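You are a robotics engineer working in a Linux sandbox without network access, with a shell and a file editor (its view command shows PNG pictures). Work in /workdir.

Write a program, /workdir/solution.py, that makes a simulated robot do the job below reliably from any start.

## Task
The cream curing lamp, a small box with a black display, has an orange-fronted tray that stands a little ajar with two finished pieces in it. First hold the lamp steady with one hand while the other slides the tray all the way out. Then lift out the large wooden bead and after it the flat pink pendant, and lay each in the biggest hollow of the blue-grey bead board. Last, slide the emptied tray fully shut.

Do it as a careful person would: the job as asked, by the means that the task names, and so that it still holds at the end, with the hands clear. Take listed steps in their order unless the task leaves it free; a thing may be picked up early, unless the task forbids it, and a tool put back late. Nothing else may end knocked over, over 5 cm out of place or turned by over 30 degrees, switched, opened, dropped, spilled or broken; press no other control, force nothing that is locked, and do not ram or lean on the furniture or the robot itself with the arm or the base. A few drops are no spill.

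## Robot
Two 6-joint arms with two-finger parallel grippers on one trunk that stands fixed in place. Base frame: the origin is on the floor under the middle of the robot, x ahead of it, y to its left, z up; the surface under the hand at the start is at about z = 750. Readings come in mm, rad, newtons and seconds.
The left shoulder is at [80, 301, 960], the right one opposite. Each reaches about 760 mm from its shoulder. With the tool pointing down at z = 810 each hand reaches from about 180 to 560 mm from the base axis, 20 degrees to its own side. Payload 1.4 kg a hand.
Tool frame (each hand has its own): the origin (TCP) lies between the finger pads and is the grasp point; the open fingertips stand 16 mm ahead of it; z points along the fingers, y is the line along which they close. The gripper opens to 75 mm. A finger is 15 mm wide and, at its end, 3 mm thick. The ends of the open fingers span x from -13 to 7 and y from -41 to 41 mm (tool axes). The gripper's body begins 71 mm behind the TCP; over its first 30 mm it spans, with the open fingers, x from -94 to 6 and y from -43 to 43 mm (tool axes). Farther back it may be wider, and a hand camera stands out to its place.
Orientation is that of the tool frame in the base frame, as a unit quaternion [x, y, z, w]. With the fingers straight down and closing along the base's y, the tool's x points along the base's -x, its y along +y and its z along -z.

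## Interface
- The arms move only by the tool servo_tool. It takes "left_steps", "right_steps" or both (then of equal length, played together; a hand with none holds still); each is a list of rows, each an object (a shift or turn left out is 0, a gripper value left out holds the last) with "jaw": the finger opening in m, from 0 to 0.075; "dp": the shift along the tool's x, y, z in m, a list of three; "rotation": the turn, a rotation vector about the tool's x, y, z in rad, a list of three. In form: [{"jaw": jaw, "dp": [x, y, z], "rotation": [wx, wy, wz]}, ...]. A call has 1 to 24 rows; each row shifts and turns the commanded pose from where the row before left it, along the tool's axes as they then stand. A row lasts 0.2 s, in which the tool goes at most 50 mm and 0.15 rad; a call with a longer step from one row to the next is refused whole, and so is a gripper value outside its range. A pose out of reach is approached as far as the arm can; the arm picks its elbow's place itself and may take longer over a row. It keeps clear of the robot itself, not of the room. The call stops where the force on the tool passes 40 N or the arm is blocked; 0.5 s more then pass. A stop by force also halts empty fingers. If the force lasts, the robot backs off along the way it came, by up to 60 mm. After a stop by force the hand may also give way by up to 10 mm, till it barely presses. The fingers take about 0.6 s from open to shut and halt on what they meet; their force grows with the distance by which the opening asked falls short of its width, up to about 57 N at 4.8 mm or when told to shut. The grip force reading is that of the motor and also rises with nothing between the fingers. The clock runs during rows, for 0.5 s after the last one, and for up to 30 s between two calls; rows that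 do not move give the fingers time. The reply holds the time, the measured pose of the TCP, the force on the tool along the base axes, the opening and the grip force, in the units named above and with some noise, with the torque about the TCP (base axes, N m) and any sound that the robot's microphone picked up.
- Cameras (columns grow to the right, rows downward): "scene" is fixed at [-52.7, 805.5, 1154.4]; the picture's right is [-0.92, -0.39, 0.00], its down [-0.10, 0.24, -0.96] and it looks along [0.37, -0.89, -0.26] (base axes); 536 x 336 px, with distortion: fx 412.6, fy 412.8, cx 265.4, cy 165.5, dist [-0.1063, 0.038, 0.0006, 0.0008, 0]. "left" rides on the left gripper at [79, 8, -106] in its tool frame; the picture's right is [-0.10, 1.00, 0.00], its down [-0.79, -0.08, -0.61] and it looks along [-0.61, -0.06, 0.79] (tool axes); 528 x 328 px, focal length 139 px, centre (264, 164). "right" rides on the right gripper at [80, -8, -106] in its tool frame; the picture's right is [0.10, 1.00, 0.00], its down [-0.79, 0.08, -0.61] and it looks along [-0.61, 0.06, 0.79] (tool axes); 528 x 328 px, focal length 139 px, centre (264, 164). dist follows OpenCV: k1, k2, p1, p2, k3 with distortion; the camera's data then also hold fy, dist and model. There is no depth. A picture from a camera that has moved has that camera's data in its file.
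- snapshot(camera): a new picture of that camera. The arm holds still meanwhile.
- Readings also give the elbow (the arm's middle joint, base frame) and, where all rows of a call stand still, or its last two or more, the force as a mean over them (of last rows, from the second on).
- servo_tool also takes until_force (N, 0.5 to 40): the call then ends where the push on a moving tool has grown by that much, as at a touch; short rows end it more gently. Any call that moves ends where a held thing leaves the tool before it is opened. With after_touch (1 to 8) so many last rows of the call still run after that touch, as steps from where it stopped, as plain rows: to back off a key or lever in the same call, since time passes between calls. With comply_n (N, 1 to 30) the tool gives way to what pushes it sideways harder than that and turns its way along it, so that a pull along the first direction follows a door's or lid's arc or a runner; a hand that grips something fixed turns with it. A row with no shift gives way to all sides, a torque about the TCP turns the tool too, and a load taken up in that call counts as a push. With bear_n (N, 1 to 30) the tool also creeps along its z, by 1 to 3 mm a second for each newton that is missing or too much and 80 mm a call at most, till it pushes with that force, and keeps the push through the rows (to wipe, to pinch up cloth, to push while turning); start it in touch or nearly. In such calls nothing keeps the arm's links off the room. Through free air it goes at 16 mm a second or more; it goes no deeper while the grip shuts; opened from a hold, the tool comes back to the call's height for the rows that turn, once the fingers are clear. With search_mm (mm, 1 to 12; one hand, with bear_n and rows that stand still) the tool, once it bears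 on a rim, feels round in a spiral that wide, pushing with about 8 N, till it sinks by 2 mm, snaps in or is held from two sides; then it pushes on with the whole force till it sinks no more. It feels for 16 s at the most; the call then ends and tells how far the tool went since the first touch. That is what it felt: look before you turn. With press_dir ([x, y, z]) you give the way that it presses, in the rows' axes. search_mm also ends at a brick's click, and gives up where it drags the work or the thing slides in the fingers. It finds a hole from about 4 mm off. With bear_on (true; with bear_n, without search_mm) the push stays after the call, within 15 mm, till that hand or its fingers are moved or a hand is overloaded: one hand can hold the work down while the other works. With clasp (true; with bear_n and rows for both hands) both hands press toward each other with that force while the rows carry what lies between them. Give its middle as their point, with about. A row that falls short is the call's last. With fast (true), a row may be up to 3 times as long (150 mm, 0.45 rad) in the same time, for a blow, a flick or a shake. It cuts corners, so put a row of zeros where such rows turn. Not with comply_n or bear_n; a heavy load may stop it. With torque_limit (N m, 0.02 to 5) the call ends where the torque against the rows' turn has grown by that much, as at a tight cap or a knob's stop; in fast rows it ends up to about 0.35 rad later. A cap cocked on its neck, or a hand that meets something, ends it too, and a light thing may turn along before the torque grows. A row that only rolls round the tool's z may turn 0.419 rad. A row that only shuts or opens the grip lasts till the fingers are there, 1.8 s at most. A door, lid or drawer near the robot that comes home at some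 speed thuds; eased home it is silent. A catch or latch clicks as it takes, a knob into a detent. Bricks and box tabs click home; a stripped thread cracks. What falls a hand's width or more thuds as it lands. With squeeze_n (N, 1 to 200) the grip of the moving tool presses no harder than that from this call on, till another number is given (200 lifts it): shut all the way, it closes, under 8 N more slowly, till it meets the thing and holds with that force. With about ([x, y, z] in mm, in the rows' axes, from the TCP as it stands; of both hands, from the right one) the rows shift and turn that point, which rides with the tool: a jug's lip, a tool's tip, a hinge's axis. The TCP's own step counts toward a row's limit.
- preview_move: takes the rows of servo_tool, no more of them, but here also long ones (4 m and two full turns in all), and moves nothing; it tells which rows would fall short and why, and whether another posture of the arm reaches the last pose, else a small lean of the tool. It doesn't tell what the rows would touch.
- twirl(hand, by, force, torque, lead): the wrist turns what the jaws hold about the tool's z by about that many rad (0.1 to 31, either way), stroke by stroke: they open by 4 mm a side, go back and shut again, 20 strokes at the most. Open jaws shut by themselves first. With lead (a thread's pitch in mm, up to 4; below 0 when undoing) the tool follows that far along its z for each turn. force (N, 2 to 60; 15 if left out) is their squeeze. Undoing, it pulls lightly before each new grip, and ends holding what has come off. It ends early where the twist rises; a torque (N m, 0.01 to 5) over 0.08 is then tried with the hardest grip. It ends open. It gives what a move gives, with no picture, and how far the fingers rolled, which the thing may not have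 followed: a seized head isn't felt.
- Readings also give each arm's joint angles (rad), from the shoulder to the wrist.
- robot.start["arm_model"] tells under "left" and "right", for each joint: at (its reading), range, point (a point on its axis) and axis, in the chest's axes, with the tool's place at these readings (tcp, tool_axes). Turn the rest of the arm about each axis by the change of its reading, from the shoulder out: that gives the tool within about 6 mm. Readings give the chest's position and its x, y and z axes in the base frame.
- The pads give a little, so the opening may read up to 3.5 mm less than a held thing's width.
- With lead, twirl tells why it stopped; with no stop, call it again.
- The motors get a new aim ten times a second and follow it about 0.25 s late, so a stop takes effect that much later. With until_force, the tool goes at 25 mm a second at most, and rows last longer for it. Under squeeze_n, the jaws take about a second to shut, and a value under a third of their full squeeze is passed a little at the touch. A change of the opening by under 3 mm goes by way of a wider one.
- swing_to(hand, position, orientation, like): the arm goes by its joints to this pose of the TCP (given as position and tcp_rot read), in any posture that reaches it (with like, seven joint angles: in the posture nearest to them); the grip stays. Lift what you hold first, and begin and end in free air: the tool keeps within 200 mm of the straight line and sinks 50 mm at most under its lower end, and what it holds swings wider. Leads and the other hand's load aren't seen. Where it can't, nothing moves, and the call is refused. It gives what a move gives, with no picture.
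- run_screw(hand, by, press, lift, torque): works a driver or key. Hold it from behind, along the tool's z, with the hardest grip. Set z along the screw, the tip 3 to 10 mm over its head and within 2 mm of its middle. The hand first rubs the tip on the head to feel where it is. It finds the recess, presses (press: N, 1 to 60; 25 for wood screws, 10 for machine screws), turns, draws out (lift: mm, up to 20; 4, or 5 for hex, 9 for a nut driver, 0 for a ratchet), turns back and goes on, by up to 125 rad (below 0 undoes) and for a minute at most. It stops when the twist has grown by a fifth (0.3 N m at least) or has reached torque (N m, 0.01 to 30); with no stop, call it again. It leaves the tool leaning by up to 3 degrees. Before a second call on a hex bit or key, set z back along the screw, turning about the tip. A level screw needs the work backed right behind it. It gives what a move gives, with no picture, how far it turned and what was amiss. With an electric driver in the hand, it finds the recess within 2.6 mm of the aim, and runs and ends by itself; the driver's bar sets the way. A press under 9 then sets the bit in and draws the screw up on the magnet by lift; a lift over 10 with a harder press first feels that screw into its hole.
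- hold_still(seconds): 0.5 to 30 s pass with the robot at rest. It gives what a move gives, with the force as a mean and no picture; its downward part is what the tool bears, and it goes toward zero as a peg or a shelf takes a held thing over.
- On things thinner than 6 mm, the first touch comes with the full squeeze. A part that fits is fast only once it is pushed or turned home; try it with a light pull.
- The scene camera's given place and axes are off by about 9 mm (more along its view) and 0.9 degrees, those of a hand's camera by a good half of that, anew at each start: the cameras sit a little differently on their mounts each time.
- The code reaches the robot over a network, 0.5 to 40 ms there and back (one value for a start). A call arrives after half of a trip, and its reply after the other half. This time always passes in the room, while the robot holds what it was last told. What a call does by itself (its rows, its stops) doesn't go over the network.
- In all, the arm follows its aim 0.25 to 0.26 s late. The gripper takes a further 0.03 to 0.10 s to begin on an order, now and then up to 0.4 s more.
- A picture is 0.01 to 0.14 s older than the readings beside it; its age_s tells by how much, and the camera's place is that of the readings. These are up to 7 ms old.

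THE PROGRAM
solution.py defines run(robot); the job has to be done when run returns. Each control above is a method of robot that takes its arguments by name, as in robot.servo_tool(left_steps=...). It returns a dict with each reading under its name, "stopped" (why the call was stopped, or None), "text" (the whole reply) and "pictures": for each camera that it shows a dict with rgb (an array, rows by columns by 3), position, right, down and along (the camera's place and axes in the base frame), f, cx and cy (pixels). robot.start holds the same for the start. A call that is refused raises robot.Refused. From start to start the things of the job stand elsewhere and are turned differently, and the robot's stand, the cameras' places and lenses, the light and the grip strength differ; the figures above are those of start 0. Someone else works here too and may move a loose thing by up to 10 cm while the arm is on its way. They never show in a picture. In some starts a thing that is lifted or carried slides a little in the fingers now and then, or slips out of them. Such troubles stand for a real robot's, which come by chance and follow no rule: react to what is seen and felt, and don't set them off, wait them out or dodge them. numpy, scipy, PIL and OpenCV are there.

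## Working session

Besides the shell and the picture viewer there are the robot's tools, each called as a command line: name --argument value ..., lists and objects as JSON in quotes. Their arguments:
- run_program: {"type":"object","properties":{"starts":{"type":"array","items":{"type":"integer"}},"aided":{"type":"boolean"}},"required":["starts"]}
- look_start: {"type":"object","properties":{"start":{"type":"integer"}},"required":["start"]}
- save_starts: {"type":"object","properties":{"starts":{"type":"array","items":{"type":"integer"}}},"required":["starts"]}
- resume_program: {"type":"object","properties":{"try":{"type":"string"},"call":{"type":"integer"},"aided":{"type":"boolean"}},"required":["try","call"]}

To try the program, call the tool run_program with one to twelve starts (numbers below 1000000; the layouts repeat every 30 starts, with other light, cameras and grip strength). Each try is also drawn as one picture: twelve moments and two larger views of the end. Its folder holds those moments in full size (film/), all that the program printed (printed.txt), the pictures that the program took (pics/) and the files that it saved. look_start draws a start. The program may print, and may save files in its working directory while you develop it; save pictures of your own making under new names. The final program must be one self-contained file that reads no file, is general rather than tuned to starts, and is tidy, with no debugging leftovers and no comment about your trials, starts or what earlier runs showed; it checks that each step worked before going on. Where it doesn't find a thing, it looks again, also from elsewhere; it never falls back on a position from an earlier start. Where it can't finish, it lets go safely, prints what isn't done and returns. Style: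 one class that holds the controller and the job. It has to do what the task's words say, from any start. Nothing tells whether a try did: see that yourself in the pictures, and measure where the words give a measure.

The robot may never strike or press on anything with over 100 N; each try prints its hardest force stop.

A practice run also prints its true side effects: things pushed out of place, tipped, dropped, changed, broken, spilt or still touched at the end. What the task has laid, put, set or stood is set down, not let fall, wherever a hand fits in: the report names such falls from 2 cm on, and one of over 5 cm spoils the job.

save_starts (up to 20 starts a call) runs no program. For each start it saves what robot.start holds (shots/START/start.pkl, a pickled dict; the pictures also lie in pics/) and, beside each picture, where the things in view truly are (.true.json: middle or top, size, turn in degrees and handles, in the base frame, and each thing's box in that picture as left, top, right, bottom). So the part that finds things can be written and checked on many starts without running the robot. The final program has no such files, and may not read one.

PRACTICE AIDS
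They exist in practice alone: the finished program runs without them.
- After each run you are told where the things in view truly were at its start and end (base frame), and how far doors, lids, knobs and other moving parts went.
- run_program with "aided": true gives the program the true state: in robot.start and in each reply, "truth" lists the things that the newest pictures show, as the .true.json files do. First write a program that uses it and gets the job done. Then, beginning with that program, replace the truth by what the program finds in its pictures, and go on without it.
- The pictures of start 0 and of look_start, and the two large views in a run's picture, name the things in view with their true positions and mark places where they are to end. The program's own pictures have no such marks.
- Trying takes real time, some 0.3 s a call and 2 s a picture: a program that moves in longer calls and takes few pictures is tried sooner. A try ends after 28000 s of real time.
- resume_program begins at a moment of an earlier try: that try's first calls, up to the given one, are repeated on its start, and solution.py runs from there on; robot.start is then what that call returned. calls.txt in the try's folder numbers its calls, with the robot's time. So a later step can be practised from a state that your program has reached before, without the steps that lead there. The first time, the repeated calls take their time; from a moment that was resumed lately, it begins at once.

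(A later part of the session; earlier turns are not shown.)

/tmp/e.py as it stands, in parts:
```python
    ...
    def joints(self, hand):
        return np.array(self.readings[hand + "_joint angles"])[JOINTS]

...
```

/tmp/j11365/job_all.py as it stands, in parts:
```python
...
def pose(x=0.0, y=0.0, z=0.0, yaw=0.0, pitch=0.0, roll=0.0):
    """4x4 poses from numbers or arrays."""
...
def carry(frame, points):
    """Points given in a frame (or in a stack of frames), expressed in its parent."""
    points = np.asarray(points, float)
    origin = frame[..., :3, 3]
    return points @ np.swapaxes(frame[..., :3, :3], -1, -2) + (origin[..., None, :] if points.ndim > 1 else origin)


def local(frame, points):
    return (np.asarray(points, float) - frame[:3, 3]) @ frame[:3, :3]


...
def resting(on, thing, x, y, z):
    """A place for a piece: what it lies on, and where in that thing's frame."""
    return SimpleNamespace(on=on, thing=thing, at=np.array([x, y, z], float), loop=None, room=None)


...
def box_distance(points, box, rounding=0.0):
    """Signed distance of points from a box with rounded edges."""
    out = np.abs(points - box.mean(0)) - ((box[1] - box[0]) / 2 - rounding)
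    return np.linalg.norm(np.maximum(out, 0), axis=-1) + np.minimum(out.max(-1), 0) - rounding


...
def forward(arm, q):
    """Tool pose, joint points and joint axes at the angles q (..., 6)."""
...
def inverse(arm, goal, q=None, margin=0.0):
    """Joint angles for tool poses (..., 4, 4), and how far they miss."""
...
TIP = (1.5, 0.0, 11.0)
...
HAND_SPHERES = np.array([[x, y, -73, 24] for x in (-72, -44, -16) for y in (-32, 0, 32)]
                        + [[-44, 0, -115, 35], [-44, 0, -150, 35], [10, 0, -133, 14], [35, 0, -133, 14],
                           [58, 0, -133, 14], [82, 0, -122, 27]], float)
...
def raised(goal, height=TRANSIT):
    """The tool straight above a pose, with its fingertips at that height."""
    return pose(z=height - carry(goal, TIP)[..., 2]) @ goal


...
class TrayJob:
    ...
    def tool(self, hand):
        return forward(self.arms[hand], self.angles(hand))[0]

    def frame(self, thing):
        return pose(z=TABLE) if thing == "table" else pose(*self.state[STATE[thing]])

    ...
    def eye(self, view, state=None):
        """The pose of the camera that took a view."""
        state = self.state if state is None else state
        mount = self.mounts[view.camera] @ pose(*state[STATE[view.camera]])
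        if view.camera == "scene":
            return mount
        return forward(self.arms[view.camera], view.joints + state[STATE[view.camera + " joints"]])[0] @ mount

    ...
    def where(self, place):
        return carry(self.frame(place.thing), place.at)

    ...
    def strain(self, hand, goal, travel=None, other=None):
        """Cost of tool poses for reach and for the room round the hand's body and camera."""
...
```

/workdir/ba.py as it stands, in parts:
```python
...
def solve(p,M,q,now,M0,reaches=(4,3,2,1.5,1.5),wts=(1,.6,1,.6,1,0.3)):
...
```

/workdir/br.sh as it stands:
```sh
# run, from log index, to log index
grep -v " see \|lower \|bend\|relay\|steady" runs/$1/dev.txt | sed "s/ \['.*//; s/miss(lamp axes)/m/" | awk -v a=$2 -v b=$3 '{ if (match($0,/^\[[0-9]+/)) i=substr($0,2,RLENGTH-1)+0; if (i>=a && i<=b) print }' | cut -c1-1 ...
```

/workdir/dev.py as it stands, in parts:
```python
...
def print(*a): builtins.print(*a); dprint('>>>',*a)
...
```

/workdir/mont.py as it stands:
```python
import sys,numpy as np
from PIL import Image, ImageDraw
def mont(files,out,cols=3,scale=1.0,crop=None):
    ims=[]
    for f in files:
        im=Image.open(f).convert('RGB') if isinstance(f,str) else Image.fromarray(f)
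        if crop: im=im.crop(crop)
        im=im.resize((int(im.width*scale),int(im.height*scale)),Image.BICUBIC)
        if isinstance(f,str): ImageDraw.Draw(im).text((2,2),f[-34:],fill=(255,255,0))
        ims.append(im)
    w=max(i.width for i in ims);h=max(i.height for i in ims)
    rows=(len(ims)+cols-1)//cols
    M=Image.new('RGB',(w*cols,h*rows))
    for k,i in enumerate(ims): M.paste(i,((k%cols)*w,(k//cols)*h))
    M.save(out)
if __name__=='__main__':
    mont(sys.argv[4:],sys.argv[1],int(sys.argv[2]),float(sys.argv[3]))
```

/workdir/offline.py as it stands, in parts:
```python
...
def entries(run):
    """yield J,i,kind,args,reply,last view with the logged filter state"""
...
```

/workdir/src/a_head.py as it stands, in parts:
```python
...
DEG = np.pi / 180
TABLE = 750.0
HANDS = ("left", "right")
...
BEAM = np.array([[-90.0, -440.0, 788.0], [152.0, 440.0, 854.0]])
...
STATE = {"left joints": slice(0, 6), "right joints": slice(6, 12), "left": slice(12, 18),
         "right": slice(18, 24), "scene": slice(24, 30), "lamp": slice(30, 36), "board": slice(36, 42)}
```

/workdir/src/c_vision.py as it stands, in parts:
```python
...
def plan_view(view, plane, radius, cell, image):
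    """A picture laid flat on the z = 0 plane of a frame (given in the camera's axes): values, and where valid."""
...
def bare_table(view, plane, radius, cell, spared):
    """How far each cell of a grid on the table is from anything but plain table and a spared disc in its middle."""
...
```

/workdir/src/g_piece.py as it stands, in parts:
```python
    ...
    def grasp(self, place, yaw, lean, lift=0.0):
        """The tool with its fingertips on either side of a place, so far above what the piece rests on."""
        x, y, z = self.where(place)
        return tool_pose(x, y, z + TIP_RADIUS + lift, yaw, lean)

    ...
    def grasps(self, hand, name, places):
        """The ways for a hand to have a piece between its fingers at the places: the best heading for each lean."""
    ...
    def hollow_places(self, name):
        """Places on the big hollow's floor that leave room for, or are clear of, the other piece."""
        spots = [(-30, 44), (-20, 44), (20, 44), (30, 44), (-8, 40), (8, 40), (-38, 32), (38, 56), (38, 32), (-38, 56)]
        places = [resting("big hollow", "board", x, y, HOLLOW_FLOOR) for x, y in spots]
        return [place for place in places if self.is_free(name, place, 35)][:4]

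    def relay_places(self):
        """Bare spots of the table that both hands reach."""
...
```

```bash
cd /workdir && for s in 327 302; do echo == $s; grep -v " see \|bend\|piece\|relay" runs/050_start$s/dev.txt | sed "s/miss(lamp axes)/m/" | cut -c1-130 | sed -n '6,200p' | grep -v "lower\|shut plan\|front\|leaned"; done; grep -c Traceback runs/050_*/dev.txt; grep -H '!!' runs/050_*/dev.txt | cut -c1-250
```

```text
== 327
[68 t106] carry left 8.0 6.6 0.6 [490.   0.   0.]
[72 t111] steady right 0.5 [ 5.2 45.3 94.6] 0.2
[79 t122] hold right m [-1.5 -0.2  1.4] F [-1.5  0.7  8.2] slant 11.4 w 0.0
[95 t133] pick left m [-0.6 -0.7 -2.9] F [2.5 0.  0.3] slant 34.4 w 35.0
[97 t135] gripped left m [ 0.  -0.1 -3.1] F [1.5 0.  2. ] slant 34.4 w 17.4
[112 t158] lay left m [-1.3  0.3 -2.1] F [ 5.2 -0.9  0.8] slant 22.9 w 17.4
[123 t171] carry right 0.6 0.4 0.3 []
[138 t194] pick right m [ 1.3 -0.2 -4.6] F [1.1 0.9 0.4] slant 17.2 w 35.0
[140 t196] gripped right m [ 0.4 -1.9 -1.8] F [ 2.2  5.5 -1. ] slant 17.2 w 17.9
[158 t215] lay right m [-0.8 -0.1 -3. ] F [1.5 0.5 3.4] slant 17.2 w 17.9
[179 t242] carry left 3.7 1.4 0.4 [480. -40.   0.]
[183 t246] steady right 0.3 [-2.8 34.4 94.7] 0.2
[189 t260] hold right m [0.5 0.5 0.7] F [1.8 3.6 5.4] slant 10.8 w 0.3
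[202 t269] pick left m [ 0.3 -0.4  0.4] F [-1.1 -1.1  1.6] slant 22.9 w 43.1
[204 t271] gripped left m [-0.8 -0.7  0.4] F [1.2 0.3 0.9] slant 22.9 w 25.8
[218 t294] lay left m [-0.6  1.5  0.6] F [-2.6  0.5  0.8] slant 22.9 w 25.5
[229 t303] carry right 0.8 0.6 0.2 []
[246 t328] pick right m [-0.1 -1.9  0.5] F [-1.6 -4.8  0.3] slant 11.5 w 43.7
[248 t330] gripped right m [-0.7 -2.2  1.9] F [-1.3 -3.3  0.5] slant 11.5 w 25.5
[268 t353] lay right m [ 4.1  0.9 -9.7] F [3.7 0.1 3.5] slant 11.5 w 25.5
>>> Trouble: the pendant has come down on something.
[294 t390] lay right m [ 0.   1.1 -0.7] F [1.1 1.  1.5] slant 5.7 w 25.5
>>> The job is done.
== 302
[64 t97] carry left 2.0 0.9 0.5 [510.   0.   0.]
[69 t105] steady right 0.7 [18.1 45.2 94.6] 0.3
[75 t114] hold right m [-0.3 -0.6  3. ] F [-2.5  0.   6.7] slant 14.9 w 0.0
[87 t121] pick left m [-0.1  2.5 -4.5] F [1.2 0.  0.4] slant 28.6 w 35.0
[89 t123] gripped left m [ 0.4  2.8 -4.5] F [ 0.6 -1.1  0.3] slant 28.6 w 17.7
[111 t151] lay left m [-0.2 -1.3 -7.4] F [ 3.8 -6.6  1.3] slant 22.9 w 17.6
[122 t159] carry right 4.9 4.7 0.4 []
[140 t184] pick right m [ 1.4  0.6 -5.8] F [ 8.9 -0.1  0. ] slant 22.9 w 34.8
[142 t186] gripped right m [ 3.5  0.1 -6.4] F [9.4 1.1 1.4] slant 22.9 w 17.6
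[161 t203] lay right m [ 1.4 -1.  -7.5] F [ 2.6 -0.4  1.6] slant 22.9 w 17.6
[182 t228] carry left 2.3 1.3 0.4 [510.   0.   0.]
[187 t236] steady right 0.6 [ 0.7 39.2 94.4] 0.3
[194 t251] hold right m [ 2.1 -0.1  0.9] F [1.6 1.3 5. ] slant 15.8 w 0.0
[207 t259] pick left m [ 0.4  0.9 -1.8] F [ 0.3 -0.2  0.7] slant 22.9 w 43.6
[209 t262] gripped left m [ 0.6 -0.1 -2.1] F [-0.1  1.4 -0.5] slant 22.9 w 0.0
>>> Trouble: the fingers missed the pendant.
[226 t287] carry left 4.1 2.7 0.5 [500.   0.   0.]
[230 t292] steady right 0.5 [ 0.6 41.3 94.5] 0.2
[237 t306] hold right m [-1.3  1.3  1.2] F [-3.1  0.2  4.8] slant 13.2 w 0.3
[249 t314] pick left m [-0.3  0.5 -0. ] F [ 0.8 -0.7  0.4] slant 28.6 w 43.2
[251 t316] gripped left m [ 0.5  0.2 -0.1] F [ 1.  -1.1  1.2] slant 28.6 w 25.7
[271 t346] lay left m [-0.8 -1.1 -1.9] F [ 0.9 -1.5  0.5] slant 22.9 w 25.6
[283 t362] carry right 0.5 0.3 0.4 []
[299 t388] pick right m [ 0.6 -1.7 -0.7] F [5.6 0.5 0.7] slant 22.9 w 43.2
[301 t390] gripped right m [ 2.2 -0.5 -1.1] F [2.7 0.6 0.8] slant 22.9 w 25.6
[320 t406] lay right m [-0.2  0.9 -0.4] F [ 1.3 -0.2  0.7] slant 22.9 w 25.6
>>> The job is done.
runs/050_start302/dev.txt:0
runs/050_start304/dev.txt:0
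runs/050_start310/dev.txt:0
runs/050_start315/dev.txt:0
runs/050_start317/dev.txt:0
runs/050_start320/dev.txt:0
runs/050_start323/dev.txt:0
runs/050_start327/dev.txt:0
```

```bash
cd /workdir && grep -B14 -A6 "no longer where" runs/050_start304/dev.txt | cut -c1-170; grep -H "steady" runs/050_*/dev.txt | sed 's/runs\/050_//; s/\/dev.txt//' | awk '{print $1,$4,$5}' | tr '\n' ';'
```

```text
[84 t110] pick left miss(lamp axes) [-1.1  0.5 -4. ] F [-0.2  0.6 -1.1] slant 5.7 w 35.1
[86 t112] gripped left miss(lamp axes) [-1.4  1.5 -4.1] F [0.  0.8 1. ] slant 5.7 w 17.9
[94 t129] piece left pendant tray [  16.1 -115.9   14. ] loop 190.0 err [ 2.8  3.3 -1.8] 1 ['0.35 -0.08 1.06 1.00 0.03 0.28 0.01']
[100 t135] lower left miss(lamp axes) [-1.5  2.6 -5.5] F [ 2.  -2.3  2.8] slant 5.7 w 17.9
[102 t136] lower left miss(lamp axes) [-0.1  0.7 -5.3] F [ 2.9 -5.2  1.5] slant 5.7 w 17.9
[104 t137] lower left miss(lamp axes) [-0.8  0.3 -5.3] F [ 0.2 -0.   2.4] slant 5.7 w 17.9
[106 t138] lay left miss(lamp axes) [-0.8  0.3 -5.3] F [ 0.1 -1.   0.2] slant 5.7 w 17.9
[113 t146] see left lamp OK 0.78/44/0.93/d3 trav None 95.0
[114 t146] see left board -- 1.00/3/0.00/d1
[115 t146] piece left pendant tray [  16.4 -116.5   14. ] loop 190.0 err [ 2.2  3.9 -1.8] 1 ['0.33 0.00 0.97 1.00 0.02 0.27 0.03', '0.14 0.00 1.01 0.47 0.04 0.25 0.09', '
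[116 t146] piece left bead table [459.3  79.9   0. ] loop None err [ 7.3  1.9 -7. ] 1 ['0.47 0.06 1.06 0.94 0.00 0.20 0.28', '0.25 0.20 1.55 0.47 0.00 0.10 0.08', '0.19 0
[117 t146] carry right 1.7 1.3 0.5 []
[121 t160] piece right bead table [462.3  81.2   0. ] loop None err [10.3  3.2 -7. ] 1 ['0.40 0.06 1.10 1.00 0.00 0.16 0.17']
[125 t164] piece right bead -- []
>>> Trouble: the bead is no longer where it was.
[132 t174] see right lamp -- 0.75/3/0.00/d5 trav None 95.0
[133 t174] see right board -- 0.00/0/0.00/d0
[134 t174] piece right pendant -- []
[135 t174] piece right bead table [536.9  43.4   0. ] loop None err [10.9  0.4 -7. ] 1 ['0.36 0.03 1.04 1.00 0.00 0.17 0.14', '0.30 0.30 1.42 0.19 0.00 0.12 0.01', '0.10 
[136 t174] carry right 2.2 1.4 0.6 []
[139 t179] piece right bead table [535.9  45.4   0. ] loop None err [ 9.9  2.4 -7. ] 1 ['0.38 0.03 1.05 1.00 0.00 0.16 0.19']
start302:[69 right 0.7;start302:[187 right 0.6;start302:[230 right 0.5;start304:[66 right 0.8;start304:[195 left 3.3;start310:[70 left 3.2;start310:[135 left 2.7;start315:[74 right 0.4;start315:[151 right 0.3;start317:[71 left 3.7;start317:[142 right 0.3;start320:[69 right 0.4;start320:[180 right 0.3;start323:[73 left 2.4;start323:[140 left 22.2;start327:[72 right 0.5;start327:[183 right 0.3;
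```

```bash
cd /workdir && sh br.sh 050_start327 246 296; grep "lower" runs/050_start327/dev.txt | tail -6 | cut -c1-130; grep "relay\|carry" runs/050_start323/dev.txt; ls runs/050_start327/pics/*.png | tail -22 | sed 's/.*pics.//' | tr '\n' ' '; awk '$2>340 && $2<372' runs/050_start327/calls.txt | tr '\n' ';'
```

```text
[246 t328] pick right m [-0.1 -1.9  0.5] F [-1.6 -4.8  0.3] slant 11.5 w 43.7
[248 t330] gripped right m [-0.7 -2.2  1.9] F [-1.3 -3.3  0.5] slant 11.5 w 25.5
[258 t343] piece right bead --
[268 t353] lay right m [ 4.1  0.9 -9.7] F [3.7 0.1 3.5] slant 11.5 w 25.5
>>> Trouble: the pendant has come down on something.
[279 t372] piece left bead big hollow [-23.5  50.2   4. ] loop None err [-11.7 -12.7  -7.8] 1
[288 t385] piece right bead big hollow [-22.5  45.9   4. ] loop None err [-12.   -8.6  -8. ] 1
[294 t390] lay right m [ 0.   1.1 -0.7] F [1.1 1.  1.5] slant 5.7 w 25.5
[242 t326] lower right miss(lamp axes) [ 0.2  1.5 -2.4] F [ 0.4 -0.8  1.5] slant 11.5 w 43.7
[244 t328] lower right miss(lamp axes) [-0.7 -2.8  1.7] F [2.4 3.9 1.1] slant 11.5 w 43.7
[262 t348] lower right miss(lamp axes) [ 2.6 -0.8 -8.3] F [ 5.6  0.5 16.8] slant 11.5 w 25.5
[264 t350] lower right miss(lamp axes) [ 3.1 -0.2 -8.3] F [ 1.8  1.7 17. ] slant 11.5 w 25.5
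[266 t352] lower right miss(lamp axes) [ 3.8  0.2 -8.2] F [ 4.6  2.  16. ] slant 11.5 w 25.5
[292 t390] lower right miss(lamp axes) [ 0.   1.1 -0.7] F [ 0.2 -0.3  3.3] slant 5.7 w 25.5
[67 t98] carry right 6.5 3.1 -0.1 []
[134 t186] carry right 19.6 12.6 0.1 []
139_right.png 143_left.png 147_left.png 149_left.png 151_right.png 156_left.png 158_left.png 173_left.png 184_left.png 188_right.png 192_right.png 205_right.png 207_right.png 223_left.png 228_right.png 230_right.png 240_right.png 243_left.png 245_left.png 258_left.png 262_right.png 264_right.png 169 340.6 s servo_tool;170 340.6 s snapshot;171 342.8 s servo_tool;172 342.8 s snapshot;173 344.3 s servo_tool;174 345.9 s servo_tool;175 348.2 s servo_tool;176 350.4 s servo_tool;177 352.5 s servo_tool;178 353.3 s servo_tool;179 355.3 s hold_still;180 357.9 s servo_tool;181 358.7 s swing_to;182 361.5 s servo_tool;183 362.2 s swing_to;184 367.7 s servo_tool;185 369.4 s servo_tool;186 371.5 s hold_still;187 371.5 s snapshot;
```

```bash
cd /workdir && python3 -c "
from mont import mont
f=['runs/050_start327/pics/%s.png'%t for t in ('205_right','207_right','223_left','230_right')]
mont(f,'/tmp/m.png',2,1.4)
"
```

```text
(no output)
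```

View /tmp/m.png

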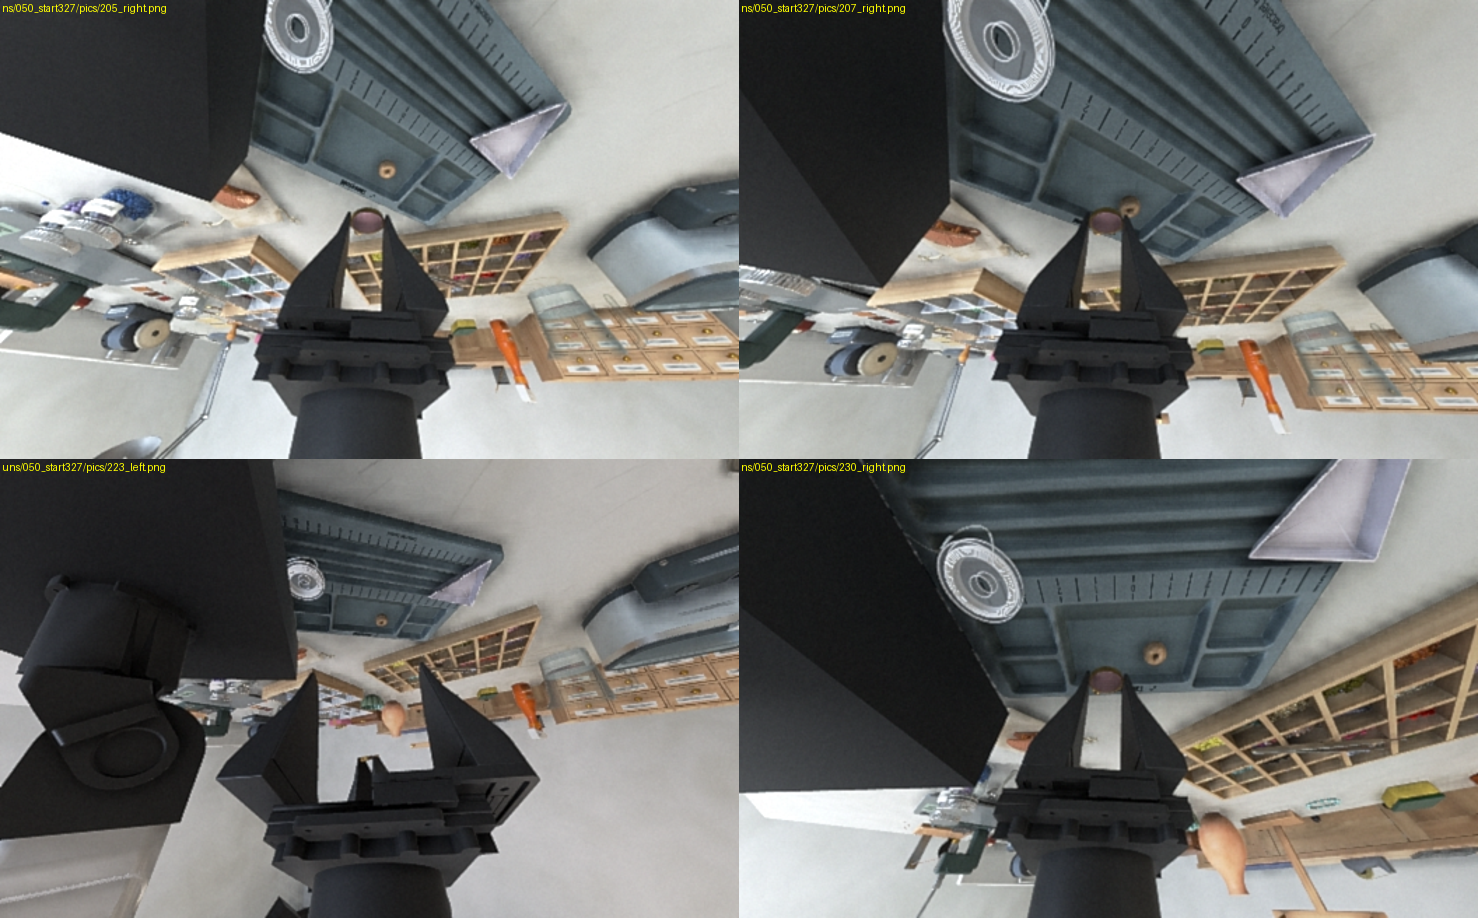

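```bash
cd /workdir && cat > t64.py <<'EOF'
from offline import *
for J,i,n,k,r,v in entries('050_start327'):
    if 250<i<296 and n=='snapshot':
        print(i,[ (t['name'],t['centre']) for t in r.get('truth',[]) if t['name'] in('resin pendant','large wooden bead') and t['centre'][1]<-300], 'tip est',carry(J.tool('right'),TIP))
    if 250<i<296 and n=='note':
        T=r['tool']; B=J.frame('board')
        raw=forward(J.arms['right'],J.joints['right'])[0]
        print(i,k['tag'],'goal in board',local(B,carry(r['goal'],TIP)),'tip',local(B,carry(T,TIP)),'board',J.state[STATE['board']][:3],'cam sphere',carry(T,HAND_SPHERES[-1,:3]),'beam gap',(box_distance(carry(T,HAND_SPHERES[:,:3]),BEAM)-HAND_SPHERES[:,3]).min(),'raw',(box_distance(carry(raw,HAND_SPHERES[:,:3]),BEAM)-HAND_SPHERES[:,3]).min(), 'x axis in board',T[:3,0]@B[:3,:3])
    if 258<i<270 and n=='servo_tool': print('   ',i,r['right_contact_force'],r['right_torque'],r['text'].split('\n')[0][:200])
EOF
python3 t64.py
```

```text
254 [('large wooden bead', [294.0, -395.0, 761.0]), ('resin pendant', [268.0, -397.0, 857.0])] tip est [ 256.2 -399.5  858.5]
257 [('large wooden bead', [294.0, -395.0, 761.0]), ('resin pendant', [268.0, -396.0, 794.0])] tip est [ 255.6 -398.2  795.1]
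    260 [1.4, -0.8, 2.2] [0.0, 0.04, -0.02] time_s: 344.3
    261 [-1.3, 1.1, 7.1] [-0.03, -0.01, 0.03] time_s: 345.9
    262 [-4.8, 2.4, 16.9] [0.06, -0.25, -0.03] time_s: 348.2
263 lower goal in board [ 8.1 40.   9. ] tip [ 6.  41.8 17.3] board [ 262.4 -357.8  749.6] cam sphere [ 214.4 -302.8  881.6] beam gap 41.23860502459361 raw 53.49300069950425 x axis in board [ 0.4 -0.9 -0.2]
    264 [-2.1, -0.5, 17.0] [0.02, -0.09, 0.03] time_s: 350.4
265 lower goal in board [ 8.1 40.   9. ] tip [ 5.4 41.6 17.3] board [ 262.4 -357.8  749.6] cam sphere [ 214.3 -302.8  881.5] beam gap 41.13216704088323 raw 53.37946267219897 x axis in board [ 0.4 -0.9 -0.2]
    266 [-4.7, 0.6, 16.1] [-0.04, -0.16, 0.05] time_s: 352.5
267 lower goal in board [ 8.1 40.   9. ] tip [ 4.6 41.5 17.2] board [ 262.4 -357.8  749.6] cam sphere [ 215.6 -302.2  881. ] beam gap 42.06747141613597 raw 54.36737374481656 x axis in board [ 0.4 -0.9 -0.2]
    268 [-3.2, 1.7, 3.6] [-0.03, 0.0, 0.02] time_s: 353.3
269 lay goal in board [ 8.1 40.   9. ] tip [ 3.9 41.  18.7] board [ 262.4 -357.8  749.6] cam sphere [ 216.1 -302.2  882.9] beam gap 43.308190121281726 raw 55.525741826422745 x axis in board [ 0.4 -0.9 -0.2]
278 [('large wooden bead', [296.0, -395.0, 761.0]), ('resin pendant', [263.0, -416.0, 976.0])] tip est [ 250.  -420.2  979. ]
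284 [('large wooden bead', [296.0, -395.0, 761.0]), ('resin pendant', [250.0, -399.0, 857.0])] tip est [ 241.9 -401.3  859.3]
287 [('large wooden bead', [296.0, -395.0, 761.0]), ('resin pendant', [251.0, -400.0, 793.0])] tip est [ 241.3 -402.   795. ]
293 lower goal in board [20.1 44.   9. ] tip [19.6 43.1  9.7] board [ 262.3 -357.3  749.4] cam sphere [ 256.8 -308.4  884.2] beam gap 27.719681517214816 raw 35.58964783933639 x axis in board [-0.1 -1.  -0.1]
295 lay goal in board [20.1 44.   9. ] tip [19.6 43.1  9.7] board [ 262.3 -357.3  749.4] cam sphere [ 256.8 -308.4  884.2] beam gap 27.719681517214816 raw 35.58964783933639 x axis in board [-0.1 -1.  -0.1]
```

```bash
cd /workdir && grep "piece.* bead" runs/050_start327/dev.txt | cut -c1-150 | tail -22; sed -n '/def see_piece/,/def table_room/p' src/d_est.py
```

```text
[63 t98] piece left bead tray [-32.4 -90.1  14. ] loop None err [-4.2 -8.3 -8. ] 1 ['0.45 0.04 1.19 0.91 0.00 0.20 0.31', '0.28 0.01 0.97 0.62 0.00 0.
[71 t111] piece left bead tray [-32.3 -91.6  14. ] loop None err [-2.7 -7.1 -8.8] 1 ['0.44 0.08 1.18 1.00 0.00 0.21 0.23']
[85 t125] piece left bead tray [-32.8 -92.   14. ] loop None err [-2.  -6.8 -9.2] 1 ['0.40 0.09 1.12 0.97 0.00 0.19 0.16']
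[122 t171] piece left bead table [491.4  -0.8   0. ] loop None err [ -2.6 -10.8  -7. ] 1 ['0.41 0.02 1.06 1.00 0.00 0.21 0.47']
[128 t185] piece right bead table [489.4   0.8   0. ] loop None err [-4.6 -9.2 -7. ] 1 ['0.39 -0.01 1.05 1.00 0.00 0.18 0.22']
[132 t189] piece right bead table [488.5  -0.2   0. ] loop None err [ -5.5 -10.2  -7. ] 1 ['0.34 0.01 1.05 1.00 0.00 0.16 0.21']
[167 t222] piece right bead big hollow [-19.7  44.9   4. ] loop None err [-12.9  -8.   -7.5] 1 ['0.43 -0.10 1.15 1.00 0.00 0.20 0.34', '-0.10 -0.10 1.
[173 t229] piece left bead -- []
[212 t289] piece left bead big hollow [-13.4  74.    4. ] loop None err [-19.9 -37.2  -7.5] 1 ['0.38 -0.10 1.09 0.97 0.00 0.17 0.26', '0.09 0.07 0.97 
[227 t303] piece left bead -- ['0.41 -0.10 0.58 0.00 0.00 0.19 0.43', '0.29 0.28 1.43 0.12 0.00 0.13 0.04']
[258 t343] piece right bead -- ['0.34 -0.10 1.09 0.72 0.00 0.16 0.17', '0.20 -0.03 0.46 0.22 0.00 0.12 0.27', '0.13 -0.10 0.32 0.66 0.00 0.16 0.22']
[279 t372] piece left bead big hollow [-23.5  50.2   4. ] loop None err [-11.7 -12.7  -7.8] 1 ['0.33 -0.10 1.12 1.00 0.00 0.16 0.08', '0.29 0.22 1.20 
[288 t385] piece right bead big hollow [-22.5  45.9   4. ] loop None err [-12.   -8.6  -8. ] 1 ['0.38 -0.10 1.12 1.00 0.00 0.18 0.24', '0.31 0.29 1.19
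[302 t397] piece right bead big hollow [-22.5  45.3   4. ] loop None err [-11.9  -8.1  -8. ] 1 ['0.43 -0.10 1.14 1.00 0.00 0.20 0.41', '0.14 -0.10 0.4
[332 t444] piece right bead big hollow [-22.2  44.8   4. ] loop None err [-12.2  -7.4  -8. ] 1 ['0.43 -0.10 1.14 1.00 0.00 0.20 0.38', '0.27 -0.10 0.4
[337 t446] piece right bead big hollow [-21.9  45.9   4. ] loop None err [-12.8  -8.9  -8. ] 1 ['0.42 -0.10 1.13 1.00 0.00 0.19 0.32', '0.24 -0.10 0.4
    def see_piece(self, view, name, near, radius):
        """The place of the piece that a view shows closest to a point, or None."""
        eye, places = self.eye(view), []
        plane = pose(*near) @ pose(z=PIECES[name].middle)

        def plane_at(place):
            return np.linalg.solve(eye, self.frame(place.thing) @ pose(*place.at) @ pose(z=PIECES[name].middle))

        for spot in colour_spots(view, np.linalg.solve(eye, plane), name, radius)[:40]:
            middle = measure_piece(view, plane_at(self.resting_place(eye[:3, 3], carry(plane, spot), name)), name)
            if middle is not None:
                place = self.resting_place(eye[:3, 3], carry(eye, middle), name)
                places += [place] * (not self.veiled(view, name, place))
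        place = min(places, key=lambda place: np.linalg.norm(self.where(place) - near), default=None)
        if place and name == "pendant":
            place.loop = loop_heading(view, plane_at(place) @ pose(z=-2))
        self.note3(view, name, place, places, near, radius)  #DEV
        return place

    def note(self, view, thing, fit): pass  #DEV
    def note3(self, *a): pass  #DEV
```

```bash
cd /workdir && sed -n '/def observe/,/def resting_place/p' src/d_est.py; sed -n '/def table_room/,/def note(/p' src/d_est.py | head -40; sh br.sh 050_start323 112 142; ls runs/050_start323/pics/*.png | sed 's/.*pics.//' | tr '\n' ' '
```

```text
    def observe(self, view, thing, search=True):
        """Look for the lamp or the board in a view, first where it was; the fit, or None."""
        def predict(state):
            return np.linalg.solve(self.eye(view, state), pose(*state[part]))

        def surprise(fit):
            residual, rows, noise = self.innovation(view, predict, fit, self.state)
            return residual @ np.linalg.solve(rows @ self.covariance @ rows.T + noise, residual)

        part, known, fit = STATE[thing], thing in self.found, None
        drift = np.diag(np.r_[0.3, 0.3, 0.1, 0.1 * DEG, 0.03 * DEG, 0.03 * DEG] ** 2)
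        self.fits = []  #DEV
        if known:
            self.covariance[part, part] += drift
            fit = self.fit_thing(view, thing, predict(self.state))
            self.fits = [fit]  #DEV
            fit.d2 = surprise(fit)  #DEV
            if not (fit.sure or fit.quality > 0.7 and fit.support > 22 and not fit.grazing) or surprise(fit) > 25:
                # The play of the joints may have turned the camera by some degrees.
                turns = pose(pitch=[0.07, -0.07, 0, 0], roll=[0, 0, 0.07, -0.07]) if fit.expected > 35 else []
                fits = [fit] + [self.fit_thing(view, thing, turn @ predict(self.state)) for turn in turns]
                fit = max((fit for fit in fits if fit.sure or fit.quality > 0.8 and fit.support > 35 and not fit.grazing),
                          key=lambda fit: fit.support, default=None)
                if fit: fit.d2 = surprise(fit); self.fits.append(fit)  #DEV
        if fit is None and search:
            top = TOPS[thing]
            centre, radius = (self.state[part][:2], 140.0) if known else ((430.0, 0.0), 480.0)
            plane = np.linalg.solve(self.eye(view), pose(*centre, TABLE + top))
            fits = [self.fit_thing(view, thing, plane @ match @ pose(z=-top))
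                    for match in match_pattern(view, plane, thing, radius, 4)]
            self.fits += fits  #DEV
            for f in fits: f.d2 = surprise(f) if known else 0  #DEV
            self.hints[thing] += [(fit.support * fit.likeness, carry(self.eye(view), fit.frame[:3, 3])) for fit in fits]
            fit = max((fit for fit in fits if fit.sure), key=lambda fit: fit.support * fit.likeness, default=None)
        self.note(view, thing, fit)  #DEV
        if fit is None:
            return None
        if known and surprise(fit) > 25:
            # Allow for that play, and for a nudge of the thing; what is still a surprise has been moved.
            self.covariance[part, part] += 100 * drift
            if view.camera in HANDS:
                joints = STATE[view.camera + " joints"]
                self.covariance[joints, joints] += 0.2 * joint_errors(self.arms[view.camera], view.joints)
        if not known or surprise(fit) > 25:
            if not fit.sure:
                return None
            if not known:
                lift, tilt = (1.5, 1.5 * DEG) if thing == "lamp" else (0.5, 0.2 * DEG)
                self.state[part] = 0, 0, TABLE, 0, 0, 0
                self.covariance[part, :] = self.covariance[:, part] = 0
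                self.covariance[part, part] = np.diag(np.r_[0, 0, lift, 0, tilt, tilt] ** 2)
            seen = self.eye(view) @ fit.frame
            self.state[part][[0, 1, 3]] = *seen[:2, 3], np.arctan2(seen[1, 0], seen[0, 0])
            self.covariance[part, part] += np.diag(np.r_[60, 60, 0, 0.3, 0, 0] ** 2)
        self.fuse(view, predict, fit)
        self.found.add(thing)
        self.hints[thing].clear()
        if fit.travel is not None:
            self.travel = fit.travel
        return fit

    def resting_place(self, eye, point, name):
    def table_room(self, view, middle, radius, spared=0.0):
        """A function for how far points lie, seen from above, from the clutter that a view shows round a spot."""
        room = bare_table(view, np.linalg.solve(self.eye(view), pose(*middle)), radius, 2.5, spared)
        return lambda points: map_coordinates(room, np.moveaxis((points - middle + radius)[..., 1::-1] / 2.5, -1, 0), order=1)

    def see_piece(self, view, name, near, radius):
        """The place of the piece that a view shows closest to a point, or None."""
        eye, places = self.eye(view), []
        plane = pose(*near) @ pose(z=PIECES[name].middle)

        def plane_at(place):
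            return np.linalg.solve(eye, self.frame(place.thing) @ pose(*place.at) @ pose(z=PIECES[name].middle))

        for spot in colour_spots(view, np.linalg.solve(eye, plane), name, radius)[:40]:
            middle = measure_piece(view, plane_at(self.resting_place(eye[:3, 3], carry(plane, spot), name)), name)
            if middle is not None:
                place = self.resting_place(eye[:3, 3], carry(eye, middle), name)
                places += [place] * (not self.veiled(view, name, place))
        place = min(places, key=lambda place: np.linalg.norm(self.where(place) - near), default=None)
        if place and name == "pendant":
            place.loop = loop_heading(view, plane_at(place) @ pose(z=-2))
        self.note3(view, name, place, places, near, radius)  #DEV
        return place

    def note(self, view, thing, fit): pass  #DEV
[114 t165] lay right m [-0.1 -0.  -2.1] F [-1.3 -1.5  1.3] slant 5.7 w 17.9
[122 t171] piece right pendant -- []
[123 t171] piece right bead big hollow [30.6 46.   4. ] loop None err [-21.7   0.7  -7.3] 1
[129 t178] piece left bead -- []
[130 t178] piece left pendant tray [  14.8 -114.9   14. ] loop 90.0 err [-9.9  0.1 -2.6] 1
[134 t186] carry right 19.6 12.6 0.1 []
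[139 t197] piece right pendant tray [  15.4 -115.1   14. ] loop 90.0 err [-10.3   0.4  -2.9] 1
000_left.png 000_right.png 000_scene.png 006_right.png 009_right.png 015_left.png 018_left.png 025_right.png 031_left.png 034_left.png 055_left.png 059_left.png 065_right.png 069_left.png 074_right.png 076_right.png 092_right.png 094_right.png 105_right.png 108_left.png 111_left.png 116_right.png 117_right.png 119_right.png 129_right.png 132_right.png 133_right.png 134_scene.png 145_right.png 147_right.png 152_left.png 164_left.png 169_right.png 171_right.png 
```

```bash
cd /workdir && sed -n '/^def bare_table/,/^def [a-z]*_[a-z]*(.*):$/p' src/c_vision.py | head -50; cat > t65.py <<'EOF'
from offline import *
run=sys.argv[1]; idx=int(sys.argv[2])
for J,i,n,k,r,v in entries(run):
    if i==idx:
        print(n,v.camera)
        J.look_at=lambda *a:v; J.observe=lambda *a,**k:None
        P=J.relay_places(); print([p.at for p in P])
        middle=np.array([420.,0,TABLE]); plane=np.linalg.solve(J.eye(v),pose(*middle))
        room=bare_table(v,plane,300,2.5,0.)
        rgb=plan_view(v,plane,300,2.5,v.picture['rgb'])[0]
        a=cv2.resize(np.clip(rgb,0,255).astype(np.uint8),None,fx=2,fy=2); b=cv2.resize(np.dstack([np.clip(room*4,0,255)]*3).astype(np.uint8),None,fx=2,fy=2)
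        mont([v.picture['rgb'],a,b],'/tmp/m.png',3)
        break
EOF
python3 t65.py 050_start323 133
```

```text
def bare_table(view, plane, radius, cell, spared):
    """How far each cell of a grid on the table is from anything but plain table and a spared disc in its middle."""
    tint, valid, grid = plan_view(view, plane, radius, cell, view.channels["tint"])
    light = tint[..., 2].copy()
    edges = np.abs(cv2.GaussianBlur(light, (0, 0), 2 / cell) - cv2.GaussianBlur(light, (0, 0), 6 / cell))
    bare = valid & (edges < 0.045) & (light > -0.6) & (np.abs(tint[..., :2]).max(2) < 0.1)
    bare |= np.linalg.norm(grid, axis=-1) < spared
    return cell * cv2.distanceTransform(np.pad(np.uint8(bare), 1), cv2.DIST_L2, 5)[1:-1, 1:-1]
snapshot left
[array([520.,   0.,   0.]), array([500.,  50.,   0.]), array([470., 110.,   0.]), array([550.,  40.,   0.]), array([450., -80.,   0.])]
```

View /tmp/m.png

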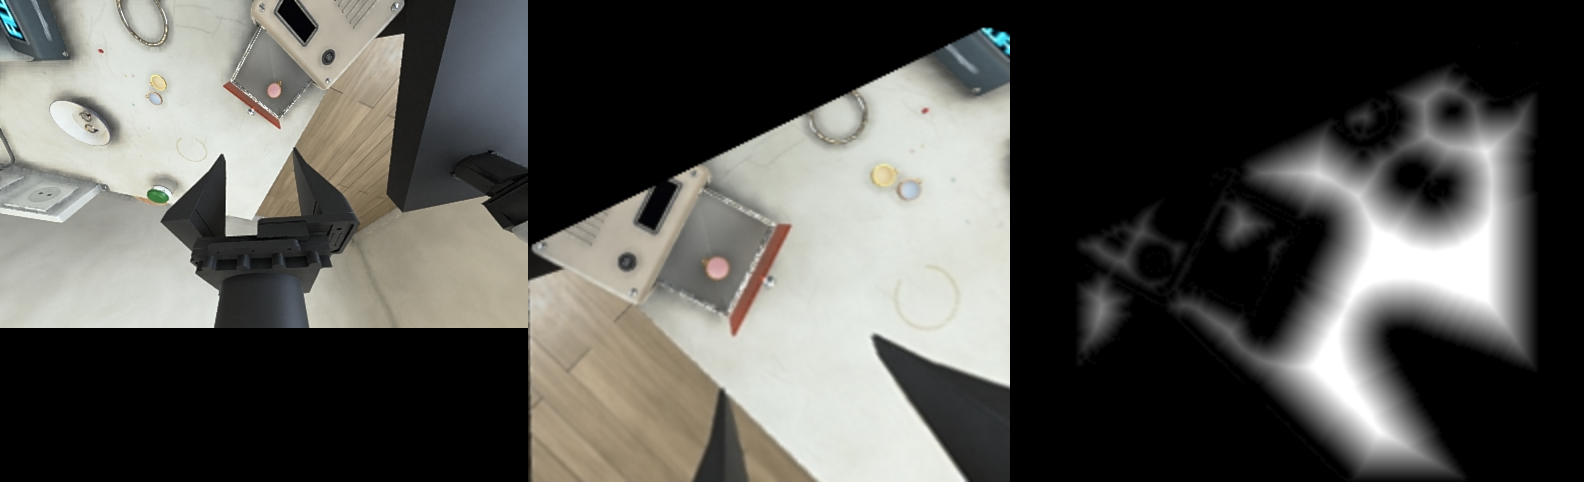

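```bash
cd /workdir && cat > t66.py <<'EOF'
from offline import *
for J,i,n,k,r,v in entries('050_start323'):
    if i==133:
        J.look_at=lambda *a:v; J.observe=lambda *a,**k:None
        J.pieces={'bead':resting('big hollow','board',30.6,46,4),'pendant':resting('tray','lamp',14.8,-114.9,14)}; J.pieces['pendant'].loop=np.pi/2
        f=lambda L:' '.join('%s%.1f:%.1f'%(g.hand[0],g.lean,g.cost) for g in L)
        print('picks',f([g for h in HANDS for g in J.grasps(h,'pendant',[J.pieces['pendant']])]))
        for p in J.hollow_places('pendant'): print('lay',p.at,f([g for h in HANDS for g in J.grasps(h,'pendant',[p])]))
        for p in J.relay_places(): print(p.at,p.room(J.where(p)[None]),f([g for h in HANDS for g in J.grasps(h,'pendant',[p])]))
        break
EOF
python3 t66.py
```

```text
picks l-0.1:6.2 l-0.0:3.3 l0.1:0.7 l0.2:1.0 l0.3:1.0 l0.4:1.4 l0.5:2.4 l0.6:5.3 r-0.1:6.7 r-0.0:4.0 r0.1:0.6 r0.2:0.8 r0.3:0.8 r0.4:4.0 r0.5:5.6 r0.6:8.6
lay [-30.  44.   4.] 
lay [-20.  44.   4.] 
lay [-8. 40.  4.] r-0.1:6.5
lay [-38.  32.   4.] 
[520.   0.   0.] [69.] l0.4:0.4 l0.5:0.7 l0.6:1.5 r0.4:0.3 r0.5:0.6 r0.6:1.7
[500.  50.   0.] [67.4] l-0.1:6.0 l-0.0:4.2 l0.1:3.2 l0.2:0.4 l0.3:0.4 l0.4:0.4 l0.5:0.8 l0.6:1.9 r0.4:1.2 r0.5:0.7 r0.6:2.0
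[470. 110.   0.] [66.5] l-0.1:0.8 l-0.0:0.3 l0.1:0.3 l0.2:0.3 l0.3:0.3 l0.4:0.4 l0.5:0.7 l0.6:1.5 r0.5:0.8 r0.6:2.2
[550.  40.   0.] [70.] l0.4:0.6 l0.5:0.9 l0.6:1.7 r0.5:5.1 r0.6:1.4
[450. -80.   0.] [54.] l0.3:7.6 l0.4:1.1 l0.5:2.7 l0.6:6.5 r-0.1:5.7 r-0.0:1.8 r0.1:1.9 r0.2:1.9 r0.3:1.7 r0.4:1.6 r0.5:2.9 r0.6:4.1
```

```bash
cd /workdir && cat > t67.py <<'EOF'
from offline import *
for J,i,n,k,r,v in entries('050_start323'):
    if i==133:
        print(J.state[STATE['board']], J.arms['right'].base, J.arms['right'].limits)
        for at in ((-20,44),(-8,40),(-20,30),(0,60)):
            p=resting('big hollow','board',*at,4); pt=J.where(p); x,y=pt[:2]-J.arms['right'].base
            turns=np.arange(-150,151,15)[:,None]*DEG; L=np.array([-.3,-.2,-.1,0,.1,.2,.3])
            g=J.grasp(p,np.arctan2(y,x)+turns,L)
            c=np.maximum(J.strain('right',g,95),J.strain('right',raised(g)))
            q=inverse(J.arms['right'],g,margin=.09)[0]
            print(at,pt); print(np.c_[L,np.minimum(c,99).T].round(0).astype(int)); 
        break
EOF
python3 t67.py
```

```text
[ 169.6 -399.9  749.9   -0.6    0.    -0. ] [  59.9 -300.2] [[-2.6 -1.5  0.  -1.5  0.  -2.1]
 [ 3.   2.1  3.1  1.5  3.1  2.1]]
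(-20, 44) [ 179.  -352.5  754. ]
[[ 0 99 99 99 99 99 99 99 99 99 42 19  5  3 16 37 91 99 99 99 99 99]
 [ 0 99 99 99 99 99 99 99 99 99 62 19  9  3 16 53 99 99 99 99 99 99]
 [ 0 99 99 99 99 99 99 99 99 99 86 49 36 10 25 76 99 99 99 99 99 99]
 [ 0 99 99 99 99 99 99 99 99 99 98 99 75 23 46 98 99 99 99 99 99 99]
 [ 0 99 99 99 99 99 99 99 99 99 99 99 99 37 72 99 99 99 99 99 99 99]
 [ 0 99 99 99 99 99 99 99 99 99 99 99 99 71 99 99 99 99 99 99 99 99]
 [ 0 99 99 99 99 99 99 99 99 99 99 99 99 99 99 99 99 99 99 99 99 99]]
(-8, 40) [ 186.4 -362.7  753.9]
[[ 0 99 99 99 99 99 99 99 99 80 29  9  1  1  4 16 52 99 99 99 99 99]
 [ 0 99 99 99 99 99 99 99 99 99 45 10  1  1  4 24 70 99 99 99 99 99]
 [ 0 99 99 99 99 99 99 99 99 98 66 21 12  5  7 41 92 99 99 99 99 99]
 [ 0 99 99 99 99 99 99 99 99 98 90 58 38 16 19 63 98 99 99 99 99 99]
 [ 0 99 99 99 99 99 99 99 99 99 99 99 75 37 37 90 99 99 99 99 99 99]
 [ 0 99 99 99 99 99 99 99 99 99 99 99 99 71 71 99 99 99 99 99 99 99]
 [ 0 99 99 99 99 99 99 99 99 99 99 99 99 99 99 99 99 99 99 99 99 99]]
(-20, 30) [ 170.8 -363.9  754. ]
[[ 0 99 99 99 99 99 99 99 99 99 96 42 25  7 25 43 99 99 99 99 99 99]
 [ 0 99 99 99 99 99 99 99 99 99 99 57 24  7 24 58 99 99 99 99 99 99]
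 [ 0 99 99 99 99 99 99 99 99 99 99 83 42 13 28 84 99 99 99 99 99 99]
 [ 0 99 99 99 99 99 99 99 99 99 99 99 83 27 50 98 99 99 99 99 99 99]
 [ 0 99 99 99 99 99 99 99 99 99 99 99 99 40 79 99 99 99 99 99 99 99]
 [ 0 99 99 99 99 99 99 99 99 99 99 99 99 70 99 99 99 99 99 99 99 99]
 [ 0 99 99 99 99 99 99 99 99 99 99 99 99 99 99 99 99 99 99 99 99 99]]
(0, 60) [ 204.5 -351.1  753.9]
[[ 0 99 99 99 99 99 99 75 40 10  1  1  1  1  1  2 21 55 87 99 99 99]
 [ 0 99 99 99 99 99 96 80 50 18  1  1  1  1  1  5 31 64 89 99 99 99]
 [ 0 99 99 99 99 99 93 86 62 30  5  5  5  5  5 14 43 73 92 99 99 99]
 [ 0 99 99 99 99 99 90 93 75 44 16 23 16 16 16 26 58 84 94 99 99 99]
 [ 0 99 99 99 99 99 88 99 89 62 37 61 37 37 37 42 75 96 97 99 99 99]
 [ 0 99 99 99 99 99 85 99 99 82 71 99 71 71 71 71 94 99 99 99 99 99]
 [ 0 99 99 99 99 99 83 99 99 99 99 99 99 99 99 99 99 99 99 99 99 99]]
```

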